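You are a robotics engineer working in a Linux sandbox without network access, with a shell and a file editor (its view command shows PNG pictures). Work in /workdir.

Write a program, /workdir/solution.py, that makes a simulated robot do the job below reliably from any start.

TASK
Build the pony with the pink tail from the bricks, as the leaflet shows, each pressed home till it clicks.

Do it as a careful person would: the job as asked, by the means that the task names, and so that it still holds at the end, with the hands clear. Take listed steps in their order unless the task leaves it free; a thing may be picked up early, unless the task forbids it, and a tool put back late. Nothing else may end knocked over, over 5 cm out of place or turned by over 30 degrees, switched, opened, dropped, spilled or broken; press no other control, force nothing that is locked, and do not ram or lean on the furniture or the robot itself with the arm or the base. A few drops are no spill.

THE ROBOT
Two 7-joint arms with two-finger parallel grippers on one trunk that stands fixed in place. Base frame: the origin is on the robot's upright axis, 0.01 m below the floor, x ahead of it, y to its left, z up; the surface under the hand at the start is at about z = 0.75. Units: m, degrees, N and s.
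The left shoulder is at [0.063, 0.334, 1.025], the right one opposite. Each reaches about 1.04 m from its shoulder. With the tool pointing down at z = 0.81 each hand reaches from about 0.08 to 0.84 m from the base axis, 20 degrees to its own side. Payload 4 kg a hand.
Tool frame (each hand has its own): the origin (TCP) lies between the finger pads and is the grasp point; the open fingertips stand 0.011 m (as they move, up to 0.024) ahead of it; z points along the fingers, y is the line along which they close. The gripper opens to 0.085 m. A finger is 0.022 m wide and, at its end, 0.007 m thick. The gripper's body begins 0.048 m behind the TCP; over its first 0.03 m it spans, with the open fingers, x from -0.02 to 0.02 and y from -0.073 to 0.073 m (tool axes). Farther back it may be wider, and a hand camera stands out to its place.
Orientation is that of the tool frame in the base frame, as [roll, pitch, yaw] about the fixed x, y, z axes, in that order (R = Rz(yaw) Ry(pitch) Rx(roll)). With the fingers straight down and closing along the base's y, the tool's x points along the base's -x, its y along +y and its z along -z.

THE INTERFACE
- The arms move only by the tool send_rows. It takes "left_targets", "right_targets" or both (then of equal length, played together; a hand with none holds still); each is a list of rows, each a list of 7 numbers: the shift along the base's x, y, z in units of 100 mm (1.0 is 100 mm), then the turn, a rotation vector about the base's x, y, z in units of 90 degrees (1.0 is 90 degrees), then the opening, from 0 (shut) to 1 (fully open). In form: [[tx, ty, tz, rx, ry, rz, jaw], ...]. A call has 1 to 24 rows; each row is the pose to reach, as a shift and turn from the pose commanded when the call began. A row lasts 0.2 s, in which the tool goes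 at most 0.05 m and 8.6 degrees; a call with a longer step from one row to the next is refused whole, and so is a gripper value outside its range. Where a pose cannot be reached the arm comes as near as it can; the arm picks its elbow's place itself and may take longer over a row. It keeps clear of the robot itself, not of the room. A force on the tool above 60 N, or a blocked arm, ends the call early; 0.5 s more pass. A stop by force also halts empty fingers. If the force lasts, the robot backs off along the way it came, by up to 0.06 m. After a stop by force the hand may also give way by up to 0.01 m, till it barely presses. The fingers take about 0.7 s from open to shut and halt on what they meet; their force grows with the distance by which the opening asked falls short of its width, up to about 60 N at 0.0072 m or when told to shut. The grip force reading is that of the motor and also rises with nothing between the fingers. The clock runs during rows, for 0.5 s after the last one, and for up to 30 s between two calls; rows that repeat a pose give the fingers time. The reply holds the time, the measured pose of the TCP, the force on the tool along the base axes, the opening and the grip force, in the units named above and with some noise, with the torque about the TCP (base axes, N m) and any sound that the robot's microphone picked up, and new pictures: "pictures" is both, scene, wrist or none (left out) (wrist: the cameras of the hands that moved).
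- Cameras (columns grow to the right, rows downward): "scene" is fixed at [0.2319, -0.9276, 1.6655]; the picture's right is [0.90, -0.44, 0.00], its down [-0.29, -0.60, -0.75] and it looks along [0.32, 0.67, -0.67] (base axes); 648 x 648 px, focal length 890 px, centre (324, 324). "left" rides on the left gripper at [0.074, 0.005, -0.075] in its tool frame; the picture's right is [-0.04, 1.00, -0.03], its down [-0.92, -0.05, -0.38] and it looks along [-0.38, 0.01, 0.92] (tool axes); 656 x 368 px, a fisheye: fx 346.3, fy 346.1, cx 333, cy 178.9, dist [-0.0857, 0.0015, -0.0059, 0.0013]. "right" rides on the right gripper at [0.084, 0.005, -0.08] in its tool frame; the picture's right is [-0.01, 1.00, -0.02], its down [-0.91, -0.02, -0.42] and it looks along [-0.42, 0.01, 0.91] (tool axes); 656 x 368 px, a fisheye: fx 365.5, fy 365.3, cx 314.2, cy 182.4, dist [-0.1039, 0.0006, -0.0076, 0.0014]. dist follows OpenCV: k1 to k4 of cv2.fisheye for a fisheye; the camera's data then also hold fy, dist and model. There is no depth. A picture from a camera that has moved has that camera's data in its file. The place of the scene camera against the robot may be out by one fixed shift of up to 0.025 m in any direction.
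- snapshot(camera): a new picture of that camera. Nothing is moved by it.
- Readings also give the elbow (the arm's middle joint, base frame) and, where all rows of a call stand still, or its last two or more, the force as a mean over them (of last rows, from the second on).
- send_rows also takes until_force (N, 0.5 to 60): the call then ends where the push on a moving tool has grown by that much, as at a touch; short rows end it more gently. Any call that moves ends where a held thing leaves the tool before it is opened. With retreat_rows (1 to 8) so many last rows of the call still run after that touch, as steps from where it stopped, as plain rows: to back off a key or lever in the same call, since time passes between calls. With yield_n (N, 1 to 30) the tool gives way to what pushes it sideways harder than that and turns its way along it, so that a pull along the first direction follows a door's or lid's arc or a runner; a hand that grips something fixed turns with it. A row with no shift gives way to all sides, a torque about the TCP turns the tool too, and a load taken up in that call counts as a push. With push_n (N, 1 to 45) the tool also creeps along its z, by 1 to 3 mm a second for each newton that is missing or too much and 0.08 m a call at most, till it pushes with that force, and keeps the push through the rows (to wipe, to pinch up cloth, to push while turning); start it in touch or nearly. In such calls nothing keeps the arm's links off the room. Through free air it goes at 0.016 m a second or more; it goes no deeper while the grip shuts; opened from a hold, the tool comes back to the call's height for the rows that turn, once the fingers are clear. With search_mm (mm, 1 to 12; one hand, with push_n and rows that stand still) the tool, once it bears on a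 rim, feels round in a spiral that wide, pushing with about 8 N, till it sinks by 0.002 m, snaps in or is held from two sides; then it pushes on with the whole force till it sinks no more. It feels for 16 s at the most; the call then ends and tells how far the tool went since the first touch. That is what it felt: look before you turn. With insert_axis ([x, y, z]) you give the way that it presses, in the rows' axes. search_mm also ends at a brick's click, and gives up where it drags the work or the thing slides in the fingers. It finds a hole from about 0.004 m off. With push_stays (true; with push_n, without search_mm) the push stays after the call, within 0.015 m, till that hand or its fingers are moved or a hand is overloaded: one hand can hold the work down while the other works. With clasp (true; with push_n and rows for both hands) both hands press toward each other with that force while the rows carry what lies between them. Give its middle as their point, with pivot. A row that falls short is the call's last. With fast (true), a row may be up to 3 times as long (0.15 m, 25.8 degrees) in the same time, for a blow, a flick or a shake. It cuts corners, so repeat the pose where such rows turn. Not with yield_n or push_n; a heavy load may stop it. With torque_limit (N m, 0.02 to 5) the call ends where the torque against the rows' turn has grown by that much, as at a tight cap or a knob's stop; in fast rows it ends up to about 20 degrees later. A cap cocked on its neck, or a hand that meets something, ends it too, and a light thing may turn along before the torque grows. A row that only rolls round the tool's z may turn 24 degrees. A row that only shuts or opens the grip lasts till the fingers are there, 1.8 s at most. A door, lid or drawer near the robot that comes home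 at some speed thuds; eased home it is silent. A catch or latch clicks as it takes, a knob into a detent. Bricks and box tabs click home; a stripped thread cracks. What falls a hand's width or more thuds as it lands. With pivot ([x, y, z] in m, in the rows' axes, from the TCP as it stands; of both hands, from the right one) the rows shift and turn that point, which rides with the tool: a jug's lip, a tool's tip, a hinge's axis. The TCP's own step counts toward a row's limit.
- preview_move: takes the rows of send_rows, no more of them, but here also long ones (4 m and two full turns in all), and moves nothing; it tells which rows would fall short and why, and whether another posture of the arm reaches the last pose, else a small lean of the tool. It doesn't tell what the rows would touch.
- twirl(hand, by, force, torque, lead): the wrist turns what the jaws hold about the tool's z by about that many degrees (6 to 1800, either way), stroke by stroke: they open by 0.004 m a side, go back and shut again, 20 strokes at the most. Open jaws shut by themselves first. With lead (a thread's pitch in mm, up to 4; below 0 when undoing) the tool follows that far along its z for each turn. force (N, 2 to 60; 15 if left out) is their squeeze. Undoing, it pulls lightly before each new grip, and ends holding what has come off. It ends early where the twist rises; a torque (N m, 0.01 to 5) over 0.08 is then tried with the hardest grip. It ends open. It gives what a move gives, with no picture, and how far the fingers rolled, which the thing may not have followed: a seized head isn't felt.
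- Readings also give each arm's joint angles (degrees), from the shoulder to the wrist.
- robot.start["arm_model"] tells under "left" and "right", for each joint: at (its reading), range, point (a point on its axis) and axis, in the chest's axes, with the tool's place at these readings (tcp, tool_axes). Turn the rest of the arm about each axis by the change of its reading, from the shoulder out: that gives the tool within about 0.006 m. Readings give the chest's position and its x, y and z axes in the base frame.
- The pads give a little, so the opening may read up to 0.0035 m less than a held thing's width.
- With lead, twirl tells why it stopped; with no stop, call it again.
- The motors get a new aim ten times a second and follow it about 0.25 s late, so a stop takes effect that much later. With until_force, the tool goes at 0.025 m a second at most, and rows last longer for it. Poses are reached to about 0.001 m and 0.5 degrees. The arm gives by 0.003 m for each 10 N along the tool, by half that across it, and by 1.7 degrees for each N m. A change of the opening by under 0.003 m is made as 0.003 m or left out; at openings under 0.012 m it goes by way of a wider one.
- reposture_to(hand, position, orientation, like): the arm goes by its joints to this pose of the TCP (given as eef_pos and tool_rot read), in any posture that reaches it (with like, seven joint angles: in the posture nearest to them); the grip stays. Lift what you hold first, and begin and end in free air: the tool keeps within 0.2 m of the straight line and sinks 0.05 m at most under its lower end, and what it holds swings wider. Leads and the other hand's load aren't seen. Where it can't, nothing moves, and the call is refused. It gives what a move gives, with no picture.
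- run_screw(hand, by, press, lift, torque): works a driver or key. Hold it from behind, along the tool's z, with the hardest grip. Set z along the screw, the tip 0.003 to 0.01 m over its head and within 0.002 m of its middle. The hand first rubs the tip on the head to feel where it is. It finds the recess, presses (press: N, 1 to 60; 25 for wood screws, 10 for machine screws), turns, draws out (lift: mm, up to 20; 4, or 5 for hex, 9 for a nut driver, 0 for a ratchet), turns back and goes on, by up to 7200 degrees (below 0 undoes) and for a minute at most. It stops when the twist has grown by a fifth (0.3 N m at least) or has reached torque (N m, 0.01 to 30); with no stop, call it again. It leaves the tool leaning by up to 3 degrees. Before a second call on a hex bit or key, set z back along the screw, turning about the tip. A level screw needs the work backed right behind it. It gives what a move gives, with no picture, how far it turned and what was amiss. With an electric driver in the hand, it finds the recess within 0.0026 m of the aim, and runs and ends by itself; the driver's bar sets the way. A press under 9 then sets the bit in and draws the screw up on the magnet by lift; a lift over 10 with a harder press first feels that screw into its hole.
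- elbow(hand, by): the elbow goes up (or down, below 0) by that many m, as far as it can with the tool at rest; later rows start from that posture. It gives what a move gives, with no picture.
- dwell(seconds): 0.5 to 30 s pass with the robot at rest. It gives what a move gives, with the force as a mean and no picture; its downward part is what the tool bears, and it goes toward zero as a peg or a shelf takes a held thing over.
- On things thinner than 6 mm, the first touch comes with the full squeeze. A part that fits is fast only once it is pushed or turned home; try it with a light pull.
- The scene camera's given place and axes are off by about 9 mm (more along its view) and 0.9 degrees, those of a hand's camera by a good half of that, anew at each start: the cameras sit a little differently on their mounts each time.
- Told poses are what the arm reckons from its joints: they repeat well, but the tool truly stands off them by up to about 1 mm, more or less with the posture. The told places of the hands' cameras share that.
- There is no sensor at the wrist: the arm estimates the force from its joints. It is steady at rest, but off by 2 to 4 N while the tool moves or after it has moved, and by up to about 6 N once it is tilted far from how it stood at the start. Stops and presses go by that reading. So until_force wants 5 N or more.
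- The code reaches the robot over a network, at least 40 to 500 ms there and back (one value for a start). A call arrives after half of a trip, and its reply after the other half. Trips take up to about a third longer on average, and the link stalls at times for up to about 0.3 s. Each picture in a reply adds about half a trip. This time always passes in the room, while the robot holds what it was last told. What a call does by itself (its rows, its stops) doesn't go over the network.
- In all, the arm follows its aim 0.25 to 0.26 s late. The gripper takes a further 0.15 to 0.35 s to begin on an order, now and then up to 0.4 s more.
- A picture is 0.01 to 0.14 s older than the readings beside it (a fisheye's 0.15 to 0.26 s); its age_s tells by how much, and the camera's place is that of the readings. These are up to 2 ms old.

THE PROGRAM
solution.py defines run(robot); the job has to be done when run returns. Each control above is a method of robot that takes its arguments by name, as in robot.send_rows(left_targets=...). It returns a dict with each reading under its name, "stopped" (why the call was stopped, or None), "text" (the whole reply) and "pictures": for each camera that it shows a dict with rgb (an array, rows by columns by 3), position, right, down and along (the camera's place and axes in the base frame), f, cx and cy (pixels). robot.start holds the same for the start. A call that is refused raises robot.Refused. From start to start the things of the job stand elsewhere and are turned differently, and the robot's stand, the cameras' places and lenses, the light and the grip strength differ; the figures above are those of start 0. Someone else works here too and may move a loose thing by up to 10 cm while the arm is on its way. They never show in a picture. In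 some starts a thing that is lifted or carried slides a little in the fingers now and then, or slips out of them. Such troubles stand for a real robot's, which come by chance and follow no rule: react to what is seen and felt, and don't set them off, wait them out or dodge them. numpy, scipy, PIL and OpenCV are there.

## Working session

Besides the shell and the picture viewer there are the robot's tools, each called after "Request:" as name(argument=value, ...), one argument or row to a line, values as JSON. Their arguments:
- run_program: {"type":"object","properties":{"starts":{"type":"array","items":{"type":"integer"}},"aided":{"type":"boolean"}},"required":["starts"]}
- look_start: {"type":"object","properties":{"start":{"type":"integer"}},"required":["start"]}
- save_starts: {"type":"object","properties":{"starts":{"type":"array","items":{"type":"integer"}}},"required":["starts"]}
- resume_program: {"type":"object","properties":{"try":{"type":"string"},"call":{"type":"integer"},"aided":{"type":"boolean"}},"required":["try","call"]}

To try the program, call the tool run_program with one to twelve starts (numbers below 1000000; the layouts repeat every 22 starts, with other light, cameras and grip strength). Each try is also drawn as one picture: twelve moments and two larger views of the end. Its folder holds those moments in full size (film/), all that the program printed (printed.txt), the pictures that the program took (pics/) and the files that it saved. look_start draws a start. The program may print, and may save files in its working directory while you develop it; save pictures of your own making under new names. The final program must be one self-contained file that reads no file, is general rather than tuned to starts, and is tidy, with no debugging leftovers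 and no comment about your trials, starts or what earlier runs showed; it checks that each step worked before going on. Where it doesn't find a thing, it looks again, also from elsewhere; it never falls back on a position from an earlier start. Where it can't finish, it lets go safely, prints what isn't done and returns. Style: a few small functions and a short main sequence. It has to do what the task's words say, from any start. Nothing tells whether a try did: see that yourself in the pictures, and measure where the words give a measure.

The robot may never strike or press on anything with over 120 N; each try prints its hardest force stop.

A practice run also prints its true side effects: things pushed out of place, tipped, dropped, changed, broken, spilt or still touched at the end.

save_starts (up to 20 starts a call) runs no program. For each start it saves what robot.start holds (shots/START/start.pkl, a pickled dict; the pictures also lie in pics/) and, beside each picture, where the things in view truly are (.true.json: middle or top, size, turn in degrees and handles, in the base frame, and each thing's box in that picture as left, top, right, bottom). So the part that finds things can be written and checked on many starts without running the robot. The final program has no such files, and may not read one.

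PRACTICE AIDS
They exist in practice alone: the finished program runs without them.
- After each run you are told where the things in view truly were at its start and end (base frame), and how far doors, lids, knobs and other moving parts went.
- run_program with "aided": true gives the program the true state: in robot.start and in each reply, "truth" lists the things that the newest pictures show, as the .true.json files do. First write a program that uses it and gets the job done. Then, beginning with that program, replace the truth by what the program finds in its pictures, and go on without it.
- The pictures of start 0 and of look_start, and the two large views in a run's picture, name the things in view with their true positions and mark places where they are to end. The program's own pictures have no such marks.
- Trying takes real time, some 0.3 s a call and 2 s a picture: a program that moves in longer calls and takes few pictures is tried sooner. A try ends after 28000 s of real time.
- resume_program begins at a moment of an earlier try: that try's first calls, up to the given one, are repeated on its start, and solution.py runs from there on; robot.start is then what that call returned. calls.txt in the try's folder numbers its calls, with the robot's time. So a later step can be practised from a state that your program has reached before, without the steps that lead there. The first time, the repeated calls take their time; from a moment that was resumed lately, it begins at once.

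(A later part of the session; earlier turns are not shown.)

```bash
cd /workdir && cat dev/p3.py
```

```text
# ---------------------------------------------------------------- what is where

class Bench:
    """The arms, and what they have seen of the table."""

    def __init__(self, robot):
        self.arms = [Arm(robot, "left"), Arm(robot, "right")]
        self.base = pose([0.68, 0, 0.745], -90)  # a first guess, till it is seen
        self.built = []  # poses in the base plate's frame
        self.loose = []
        self.vacated = []
        self.leaflet = np.empty((0, 3))
        self.focus = self.base[:3, 3]  # where a hand was last at work

    @property
    def table(self):
        return self.base[2, 3]

    def model(self):
        return [Piece("green", BASE, self.base)] + [piece.at(self.base @ piece.place) for piece in self.built]

    def obstacles(self, without=None):
        """Points on the leaflet and on the pieces, and over the other things to the right of them all."""
        edge = min((spot[1] for spot in self.vacated + [piece.middle for piece in self.loose]), default=-1) - 0.085
        others = lattice([0.5, edge - 0.1, self.table + 0.04], [1.0, edge, self.table + 0.12], 0.03)
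        pieces = [piece.points for piece in self.model() + self.loose if piece is not without]
        return np.vstack([self.leaflet, others, *pieces])

    def floor(self, piece, without):
        """The height of what the piece lies on."""
        points = self.obstacles(without) - piece.foot
        under = points[(norm(points[:, :2], axis=1) < 0.02) & (points[:, 2] < 0.006)]
        return (under + piece.foot)[:, 2].max(initial=self.table)

    def gap_to_model(self, piece):
        return min(part.gap(piece.points).min() for part in self.model())

    def stands(self, piece):
        return piece.place[2, 2] > 0.9995 and abs(piece.place[2, 3] - self.table) < 0.002

    def open_joints(self):
        """How many of the built pieces have not clicked, or have popped loose again."""
        return len(self.built) - sum(arm.clicks for arm in self.arms)

    def missing(self):
        kinds = list(KIT)
        for piece in self.built + self.loose + [arm.held for arm in self.arms if arm.held]:
            kinds.remove(piece.kind)
        return kinds


def travel(bench, arm, goal):
    """Sends the other arm home, then takes this hand to the goal by a short way that leaves room."""
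    for other in bench.arms:
        if other is not arm and distance(other.pose, other.home) > 0.02 and goal is not arm.home:
            send_home(bench, other)
    obstacles = bench.obstacles()

    def cost(way):
        path = arm.path(way, 0.02)
        gaps = np.array([room(hand, max(arm.opening, arm.width), obstacles) for hand in path])
        if arm.held:
            gaps = np.minimum(gaps, [arm.held.at(hand @ arm.held.place).gap(obstacles).min() for hand in path])
        return len(path) + np.sum((np.maximum(0.03 - gaps, 0) / 0.008) ** 4)

    def raised(hand, level, farthest):
        return arm.within_reach(shifted(hand, [min(0, farthest - hand[0, 3]), 0, max(0, level - hand[2, 3])]))

    arm.move(*min(([raised(arm.aim, bench.table + height, farthest), raised(goal, bench.table + height, farthest), goal]
                   for height in (0.085, 0.11, 0.17, 0.23, 0.28) for farthest in (1.0, 0.7)), key=cost))


def send_home(bench, arm):
    with suppress(Trouble):
        travel(bench, arm, arm.home)
    arm.go_home()


def view_from(bench, arm, goal):
    travel(bench, arm, arm.within_reach(goal))
    if not arm.held and arm.opening < FULL_OPENING:
        arm.set_opening(FULL_OPENING)
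    return arm.look(arm.bodies() + [bench.leaflet[bench.leaflet[:, 2] > bench.table + 0.03]])


def see_base(bench, arm, view, guess, play=ON_TABLE):
    """Updates the base plate's pose if the view shows it near the guess."""
    view.hide(arm.bodies() + [apply(guess, piece.points) for piece in bench.built])
    place = fit_base(view, guess, play)
    if place is not None:
        bench.base = pose([*place[:2, 3], bench.table if play is ON_TABLE else place[2, 3]], yaw_of(place))
    return place


def spot_base(bench, arm, view, play):
    """Like see_base, wherever the view has the base plate."""
    for guess in base_guesses(view, bench.table):
        yaw = yaw_of(bench.base) + wrap(yaw_of(guess) - yaw_of(bench.base), 180)
        middle = view.on_level(view.project(guess[:3, 3]), bench.table) if play is ON_TABLE else guess[:3, 3]
        place = see_base(bench, arm, view, pose(middle, yaw), play)
        if place is not None:
            return place
    return see_base(bench, arm, view, bench.base) if bench.built else None


def find_base(bench, arm, play=ON_TABLE):
    for ahead, aside in [(-0.06, 0), (0, 0.1), (0, -0.1), (-0.14, 0.08), (-0.14, -0.08), (0.03, 0)]:
        view = view_from(bench, arm, tool(bench.base[:3, 3] + [ahead, aside, 0.24], 0, 24))
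        if spot_base(bench, arm, view, play) is not None:
            return
    raise Trouble("the base plate wasn't found")


def calibrate(bench, arm):
    """Finds how the hand's camera truly sits, by looking at the base plate from several sides."""
    sightings = []
    find_base(bench, arm, ANYHOW)
    for heading, tilt, away in 3 * [(-90, 40, 0.19), (-45, 55, 0.21), (-35, 15, 0.17), (0, 30, 0.24), (20, 50, 0.2)]:
        view = view_from(bench, arm, arm.aimed_at(bench.base[:3, 3], heading * arm.side, tilt, away))
        place = spot_base(bench, arm, view, ANYHOW)
        if place is None:
            find_base(bench, arm, ANYHOW)
            continue
        sightings.append((view.told, place))
        if len(sightings) >= 5:
            mount, base, misfit = solve_mount(sightings[-5:])
            if misfit < 0.002:
                arm.mount, bench.base = mount, base
                return base[2, 3]
    raise Trouble(f"the {arm.name} camera's pictures of the base plate don't agree")


def look_down(bench, arm, x, y):
    return view_from(bench, arm, tool([x, y, bench.table + 0.21], 0, 24 if x < 0.75 else 32))


def look_over_table(bench, ahead, aside):
    return [look_down(bench, bench.arms[y < 0], x + ahead, y + aside * np.sign(y))
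            for y in (0.3, 0.1, -0.1, -0.3) for x in (0.52, 0.64, 0.76)[::1 if y in (0.3, -0.1) else -1]]


def look_around(bench, spot):
    middle = np.clip([spot[0] - 0.04, spot[1]], [0.52, -0.4], [0.76, 0.4])
    return [look_down(bench, bench.arms[int(spot[1] < 0)], x, y)
            for x, y in middle + [(-0.05, 0.06), (0.04, 0.06), (0.04, -0.06), (-0.05, -0.06)]]


def take_stock(bench, views, efforts):
    """Forgets the loose pieces that the views don't bear out, and looks for the missing ones."""
    bench.loose = [piece for piece in bench.loose
                   if all(likeness(*pair) > 0.35 for pair in witnesses(views, piece)[:1])]
    for effort in efforts:
        if bench.missing():
            bench.loose += find_pieces(views, bench.missing(), bench.model() + bench.loose, effort)


def survey(bench, views, efforts):
    """Looks over the table, from other places each time, while a piece is missing."""
    for offset in [(0, 0), (-0.07, 0.1), (0.04, -0.09)]:
        if bench.missing():
            views = views + look_over_table(bench, *offset)
            take_stock(bench, views, efforts)


def read_leaflet(bench):
    """Notes where the leaflet stands, and returns the colours that it gives for PEG_PLACES."""
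    arm, found = bench.arms[1], []
    for ahead, aside in [(-0.02, -0.12), (-0.08, -0.22), (-0.02, 0), (-0.12, -0.05), (0.02, -0.25)]:
        view = view_from(bench, arm, tool(bench.base[:3, 3] + [ahead, aside, 0.21], 0, 55))
        found += panels(view, bench.table)
        if found:
            break
    else:
        raise Trouble("the leaflet's picture from above wasn't found")
    bench.leaflet = leaflet_points(found[0][1])
    for heading in (-8, 8):
        found += panels(view_from(bench, arm, arm.aimed_at(found[0][1].mean(axis=0), heading, 58, 0.24)), bench.table)
    bench.leaflet = leaflet_points(max(found, key=lambda panel: panel[0])[1])
    return peg_colours(found)


def get_ready(bench):
    """Finds the base plate, the leaflet and the pieces; returns the steps as pieces on the base plate."""
    for arm in bench.arms:
        arm.go_home()
    bench.base[2, 3] = np.mean([calibrate(bench, arm) for arm in bench.arms])
    parts = PONY + [(colour, PEG, *place) for colour, place in zip(read_leaflet(bench), PEG_PLACES)]
    survey(bench, [], [UPRIGHT])
    return [Piece(colour, shape, pose([(col - 4.5) * PITCH, (row - 2.5) * PITCH, (level + 1) * PLATE]))
            for colour, shape, col, row, level in parts]


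# ---------------------------------------------------------------- planning a move

def free_spots(bench, without=None):
    """Roomy places on the table among those where the pieces lay."""
    points = bench.obstacles(without)[:, :2]
    spots = bench.vacated + ([without.middle] if without else [])
    spots = spots + [(a + b) / 2 for a, b in combinations(spots + [piece.middle for piece in bench.loose], 2)]
    chosen = []
    for spot in sorted(spots, key=lambda spot: abs(spot[0] - 0.6) + 0.3 * abs(spot[1])):
        if norm(points - spot[:2], axis=1).min() > 0.055 and all(norm((spot - other)[:2]) > 0.1 for other in chosen):
            chosen.append(np.array([*spot[:2], bench.table]))
    return chosen[:4]


def neighbours(bench, step):
    """The built pieces that the step's piece has to slide down along, from tail to head."""
    beside = [piece for piece in bench.built if piece.gap(step.middle) < step.shape.half[0] + 0.002
              and piece.place[2, 3] + piece.shape.height > step.place[2, 3] + 0.001]
    return sorted(beside, key=lambda piece: piece.middle[0])


def seat_holds(bench, step):
    seat = step.at(bench.base @ step.place)
    return holds(bench.arms, seat, grips(step.shape, True), bench.obstacles(), 0.008, bool(neighbours(bench, step)))


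def first_holds(bench, piece, without):
    """The holds for taking a piece that stands, or for tipping one that has fallen over."""
    if piece.place[2, 2] < 0.6:
        choices = tipping_grips(piece, bench.floor(piece, without))
    else:
        choices = grips(piece.shape) if bench.stands(piece) else []
    return holds(bench.arms, piece, choices, bench.obstacles(without))


def table_holds(bench, arm, held, width, tilt, without=None):
    """The holds that bring a piece, given in the tool frame, down on a free spot with the hand at that tilt."""
    hand, obstacles = tool([0, 0, 0], 0, tilt), bench.obstacles(without)
    piece, grip = held.at(hand @ held.place), [("down", inv(held.place), width, 0)]
    lift = max(0, piece.foot[2] - apply(hand, [[-PAD, 0, fingertip(width)], [PAD, 0, fingertip(width)]])[:, 2].min())
    return [hold for spot, yaw in product(free_spots(bench, without), range(0, 360, 30))
            for hold in holds([arm], piece.set_on(spot + lift * UP, yaw), grip, obstacles).values()]


def detours(bench, first, seats):
    """Cost, first hold and last hold of the moves that put the piece down in a handier pose."""
    tilt = sum(TIPPING_LEANS) - tilt_of(first.hand) if first.kind == "tip" else tilt_of(first.hand)
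    for last in table_holds(bench, first.arm, first.piece.at(inv(first.grip)), first.width, tilt, first.piece):
        nexts = first_holds(bench, last.piece, first.piece)
        rest = [cheapest_move(nexts, seats)[0]] + [hold.cost for hold in nexts.values() if hold.kind == "tip"]
        yield first.cost + last.cost + 3 + min(*rest, 10 if first.kind == "tip" else 30), first, last


def plan(bench, pieces, seats):
    """The first and the last hold of the best move that brings one of the pieces to a seat, or nearer to it."""
    starts = [first_holds(bench, piece, piece) for piece in pieces]
    moves = [cheapest_move(options, seats) for options in starts]
    if all(move[0] > 12 for move in moves):
        for piece, options in zip(pieces, starts):
            options |= holds(bench.arms, piece, pinches(piece, bench.floor(piece, piece)), bench.obstacles(piece))
            for arm in bench.arms:
                first = cheapest(hold for hold in options.values() if hold.arm is arm)
                moves += detours(bench, first, seats) if first else []
    return min(moves, key=lambda move: move[0])[1:]


# ---------------------------------------------------------------- handling a piece

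def withdraw(hold, part=1.0):
    arm = hold.arm
    arm.move(shifted(arm.aim, 0.01 * UP), shifted(arm.aim, part * hold.back), step=0.01)


def look_closely(bench, piece, view):
    """The piece's exact pose, if it lies as it was thought to."""
    guesses = [piece.set_on(piece.foot, turn).place for turn in (0, -7, 7)]
    piece = piece.at(fit(view, piece.shape, guesses, 0.008))
    rival = max((fit_at(view, piece.at(turn), piece.foot) for turn in rests(piece.shape)), key=lambda p: merit(view, p))
    if merit(view, rival) > max(merit(view, piece), 0) + 0.01 and norm(turn_between(piece.place, rival.place)) > 10:
        bench.loose.append(rival)
        raise Trouble(f"the {piece} lies differently")
    if support(view, piece.shape, piece.place) < (0.5 if bench.stands(piece) else 0.25):
        raise Trouble(f"the {piece} is no longer where it was")
    return piece.place


def pick_up(bench, hold):
    arm, piece = hold.arm, hold.piece
    arm.opening = hold.width + 0.014
    travel(bench, arm, hold.hover)
    bench.loose.remove(piece)
    hand = look_closely(bench, piece, arm.look()) @ hold.grip
    arm.move(shifted(hand, 0.6 * hold.back))
    arm.move(hand, step=0.005, until_force=12)
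    arm.set_opening(piece.shape.height + STUD_HEIGHT - 0.001 if endwise(hold.grip) else 0)
    if arm.width < 0.004 or abs(arm.width - hold.width) > (0.025 if hold.kind == "pinch" else 0.003):
        arm.set_opening(hold.width + 0.014)
        raise Trouble(f"the fingers missed the {piece}")
    arm.held = piece.at(inv(hold.grip))
    bench.vacated.append(piece.middle)
    withdraw(hold, 0.6)


def let_go(hold, spare):
    hold.arm.held = None
    hold.arm.set_opening(hold.arm.width + spare)
    withdraw(hold)


def put_down(bench, hold):
    travel(bench, hold.arm, hold.hover)
    hold.arm.send(hold.arm.path([shifted(hold.hand, 0.01 * UP), hold.hand], 0.005), until_force=10)
    let_go(hold, 0.014)
    bench.focus = hold.piece.middle
    if bench.stands(hold.piece):
        bench.loose.append(hold.piece)


def finger_hold(bench, piece):
    obstacles = bench.obstacles()
    return cheapest(holds(bench.arms, piece, touches(piece.shape), obstacles[piece.gap(obstacles) > 0.005], 0).values())


def put_finger_on(bench, piece, on_base=True):
    """Sets the shut fingertips on top of a piece."""
    hold = finger_hold(bench, piece)
    if not hold:
        raise Trouble(f"no finger gets at the {piece.colour} piece")
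    hold.arm.opening = 0
    travel(bench, hold.arm, hold.hover)
    before = bench.base
    if on_base and see_base(bench, hold.arm, hold.arm.look(), before) is None:
        raise Trouble("the base plate is no longer where it was")
    hold.arm.move(bench.base @ inv(before) @ hold.hand, step=0.005, until_force=10)
    return hold


def drag(hold, pull):
    hold.arm.send(hold.arm.path([shifted(hold.arm.aim, part * pull - 0.006 * UP) for part in (0, 1)], 0.003))
    withdraw(hold)


def draw_base_near(bench):
    """Draws the base plate toward the robot by its near studs, so that the head's far side turns to the right arm."""
    along = np.clip(round((yaw_of(bench.base) + 115) / 6), -4, 4) * PITCH
    hold = put_finger_on(bench, Piece("green", FLAT, bench.base @ pose([along, -2 * PITCH, 0])))
    pull = -0.03 * bench.base[:3, 1]
    drag(hold, pull)
    bench.base = shifted(bench.base, pull / 2)
    find_base(bench, hold.arm)


def draw_clear(bench, piece):
    """Slides a piece that no grip fits toward more room, and toward the middle of the work."""
    bench.loose.remove(piece)
    obstacles = bench.obstacles()

    def gain(pull):
        gaps = [piece.at(shifted(piece.place, part * pull)).gap(obstacles).min(initial=0.04) for part in (0.5, 1)]
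        return sum(gaps) - 0.3 * norm((piece.middle + pull)[:2] - [0.6, 0])

    ends = np.clip(piece.middle + circle(24) * 0.035, [0.5, -0.33, 0], [0.8, 0.33, 1])
    pull = max(np.clip(ends - piece.middle, -0.035, 0.035), key=gain)
    top = pose([*piece.middle[:2], piece.points[:, 2].max() - PLATE], np.degrees(np.arctan2(pull[1], pull[0])))
    drag(put_finger_on(bench, Piece(piece.colour, TILE, top), on_base=False), pull)


def see_held(arm, view):
    """Updates the held piece's pose in the fingers."""
    shape = arm.held.shape
    play = (0.01, 0.003, 0.001, 0.003, 0.01, 0.1 if shape is ROUND else 0.01)
    place = refine(view, shape, search(view, shape, [arm.pose @ arm.held.place], 0.008)[0], play, arm.heading(arm.pose))
    if support(view, shape, place) < 0.3:
        raise Trouble(f"the {arm.held} sits badly in the fingers")
    arm.held = arm.held.at(inv(arm.pose) @ place)


def sway(bench, arm, view, seat):
    """How far a seat high up on the model has swayed off its place."""
    under = min(bench.model(), key=lambda piece: piece.gap(seat))
    view.hide(arm.bodies() + [piece.points for piece in bench.model() if piece.middle[2] > seat[2]])
    place = refine(view, under.shape, under.place, SWAYING)
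    trusted = seat[2] > bench.table + 0.1 and support(view, under.shape, place) > 0.45
    return (place - under.place)[:3, 3] * [1, 1, 0] * trusted


def seated_hand(bench, arm, step):
    """Looks at the held piece and the model; returns the hand's pose with the piece home."""
    view = arm.look()
    see_held(arm, view)
    if see_base(bench, arm, view, bench.base) is None:
        raise Trouble("the base plate is no longer where it was")
    seat, now = bench.base @ step.place, arm.pose @ arm.held.place
    seat = shifted(seat, sway(bench, arm, view, seat[:3, 3]))
    turn = yaw_of(now) - yaw_of(seat)
    return seat @ pose(yaw=turn - wrap(turn, step.shape.period or 1e-6)) @ inv(arm.held.place)


def way_down(bench, step):
    """Offsets from the seat along which the piece goes down; the first is clear of its neighbours.

    It closes up to a neighbour only below that one's edge. Between two, it brushes the taller to miss the other.
    """
    beside = neighbours(bench, step)
    if not beside:
        return np.outer([0.0085, 0.001], UP)
    away = bench.base[:3, :3] @ unit((step.middle - beside[-1].middle) * [1, 1, 0])
    low = min(7.5, 1000 * beside[0].shape.height - 1.6)
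    offsets = [(2, 18), (-2.3, 17), (-2.3, 9)] if len(beside) > 1 else [(2, 8.5), (2, low), (-0.3, low - 0.2)]
    return np.array([*offsets, (-0.3, 1)]) @ [away, UP] / 1000


def has_caught(bench, arm, step):
    """Raises the piece a little; if the model comes along, sets it back and says so."""
    down = arm.aim
    arm.move(shifted(down, 0.007 * UP))
    view = arm.look(arm.bodies() + [piece.points for piece in bench.model()[1:]])
    place = fit(view, BASE, [bench.base, shifted(bench.base, 0.006 * UP)], 0.007, ANYHOW)
    caught = ((place - bench.base) @ step.place)[2, 3] > 0.0035
    if caught:
        arm.move(down)
    return caught


def press_home(bench, step, hold):
    """Lowers the piece and presses till it clicks; if it only stands on the studs, tries a little aside."""
    arm, offsets = hold.arm, way_down(bench, step)
    force, probe = {PEG: (21, 7), BEAM: (33, 17)}.get(step.shape, (26, 13))
    travel(bench, arm, hold.hover)
    hand = seated_hand(bench, arm, step)
    arm.move(shifted(hand, offsets[0] * [1, 1, 0] + hold.back))
    arm.clicks += min(0, bench.open_joints())
    for count in range(18):
        arm.move(shifted(hand, offsets[0]), step=0.005, until_force=10)
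        nudge = pose(yaw=45 + 137.5 * count)[:3, 0] * 0.00055 * np.sqrt(count % 9)
        hand = shifted(seated_hand(bench, arm, step), nudge)
        arm.send(arm.path([shifted(hand, offset) for offset in offsets], 0.002))
        sunk = arm.press(bench.open_joints() + 1, force, probe)
        over = (arm.pose - hand)[2, 3]
        if bench.open_joints() < 0 or has_caught(bench, arm, step):
            bench.built.append(step)
            if bench.open_joints() > 0 and sunk < 0.002:
                arm.press(bench.open_joints(), force)
            return let_go(hold, 0.009)
        if sunk > 0.002 or bench.open_joints():
            break
        felt = np.clip(STUD_HEIGHT - 0.0003 - over, -0.0015, 0.0015)
        arm.held = arm.held.at(shifted(arm.held.place, felt * arm.pose[2, :3]))
    raise Trouble(f"the {step} doesn't go onto its studs")


def press_with_finger(bench, step, along):
    """Presses on a built piece, so many studs from its middle, unless it is covered there.

    If a click is still missing then, the finger's height tells whether the piece is on its studs.
    """
    piece = step.at(bench.base @ step.place @ pose([along * PITCH, 0, 0]))
    top = piece.middle + (step.shape.half[2] + STUD_HEIGHT) * UP
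    if any(other.gap(top) < 0.001 for other in bench.model()) or not finger_hold(bench, piece):
        return
    hold = put_finger_on(bench, piece)
    hold.arm.press(bench.open_joints(), 42)
    over = (hold.arm.pose - hold.hand)[2, 3]
    withdraw(hold)
    if bench.open_joints() > 0 and not -0.0065 < over < 0.0016:
        bench.built.remove(step)
        bench.loose.append(step.at(shifted(bench.base @ step.place, STUD_HEIGHT * UP)))
        raise Trouble(f"the {step} isn't on its studs")


def close_joints(bench):
    """Presses on the built pieces, the newest first, till no click is missing or all are felt to be home."""
    for step in 2 * bench.built[::-1]:
        for along in (-2, 2, -2) if step.shape is BEAM else (0,):
            if bench.open_joints() > 0:
                press_with_finger(bench, step, along)
    if bench.open_joints() > 0:
        print("A click wasn't heard, though no piece stands high or gives to a finger; going on.")
        bench.arms[0].clicks += bench.open_joints()


# ---------------------------------------------------------------- the job

def advance(bench, step):
    """Does the next thing that brings the step's piece toward its seat."""
    far = bench.base[0, 3] > 0.6
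    if step in bench.built:
        out_of_reach = far and not finger_hold(bench, step.at(bench.base @ step.place))
        return draw_base_near(bench) if out_of_reach else close_joints(bench)
    strays = [piece for piece in bench.loose if bench.gap_to_model(piece) < 0.008]
    pieces = strays[:1] or [piece for piece in bench.loose if piece.kind == step.kind]
    seats = {} if strays else seat_holds(bench, step)
    first, last = plan(bench, pieces, seats)
    awkward = not strays and all(hold.cost > 9 for hold in seats.values())
    behind = bench.gap_to_model(pieces[0]) < 0.06 and apply(inv(bench.base), pieces[0].middle)[1] > -BASE.half[1]
    if far and (awkward or (behind and not first)):
        return draw_base_near(bench)
    if not first:
        return draw_clear(bench, pieces[0])
    pick_up(bench, first)
    if last.kind != "down":
        return press_home(bench, step, last)
    put_down(bench, last)
    if first.kind == "tip":
        send_home(bench, first.arm)


def set_aside(bench, arm):
    """Puts the held piece down on a free spot."""
    tilt = tilt_of(inv(arm.held.place) if arm.held.place[2, 2] < -0.4 else arm.aim)
    with suppress(Trouble):
        find_base(bench, arm)
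    hold = arm.held and cheapest(table_holds(bench, arm, arm.held, arm.width, tilt))
    if not hold:
        raise Trouble("a piece couldn't be put down")
    put_down(bench, hold)


def back_off(bench):
    """Draws the working hand back, sets down what it holds and sends it home."""
    for arm in bench.arms:
        if distance(arm.pose, arm.home) < 0.02 and not arm.held:
            continue
        bench.focus = apply(arm.pose, 0.03 * UP)
        if not arm.held and arm.width > arm.opening + 0.004:
            arm.set_opening(min(arm.width + 0.009, FULL_OPENING))
        try:
            arm.move(arm.within_reach(shifted(arm.aim, 0.03 * UP - 0.02 * arm.aim[:3, 2])), step=0.01)
            if arm.held:
                set_aside(bench, arm)
        finally:
            send_home(bench, arm)


def recover(bench):
    """Backs off and looks again, first where the hand was and then, while a piece is missing, everywhere."""
    back_off(bench)
    find_base(bench, bench.arms[int(bench.focus[1] < 0)])
    views = look_around(bench, bench.focus)
    take_stock(bench, views, [FALLEN])
    survey(bench, views, [FALLEN, PERCHED, LEANING])


def next_step(bench, steps):
    """The newest step while a click is missing, else the first that isn't built, if any."""
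    if bench.built and bench.open_joints() > 0:
        return bench.built[-1]
    return next((step for step in steps if step not in bench.built), None)


def build(bench, steps):
    """Works at the leaflet's steps in their order, till every piece is home."""
    tries, upset = Counter(), False
    while (step := next_step(bench, steps)) and tries[step] < 18:
        tries[step] += 1
        try:
            if upset or step.kind in bench.missing():
                recover(bench)
            upset = False
            if step not in bench.built and all(piece.kind != step.kind for piece in bench.loose):
                break
            advance(bench, step)
        except Trouble as trouble:
            print(f"Trying again: {trouble}.")
            upset = True
    if step:
        raise Trouble(f"the {step} " + ("wasn't found" if step.kind in bench.missing() else "couldn't be pressed home"))


def run(robot):
    bench = Bench(robot)
    try:
        build(bench, get_ready(bench))
        print("The pony is built, with every piece pressed home.")
    except Trouble as trouble:
        left = Counter(KIT) - Counter(piece.kind for piece in bench.built)
        names = ", ".join(f"{colour} {shape.name}" for colour, shape in left.elements())
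        print(f"The pony isn't finished: {trouble}. Still to go on: {names or 'nothing else'}.")
    with suppress(Trouble):
        back_off(bench)
```

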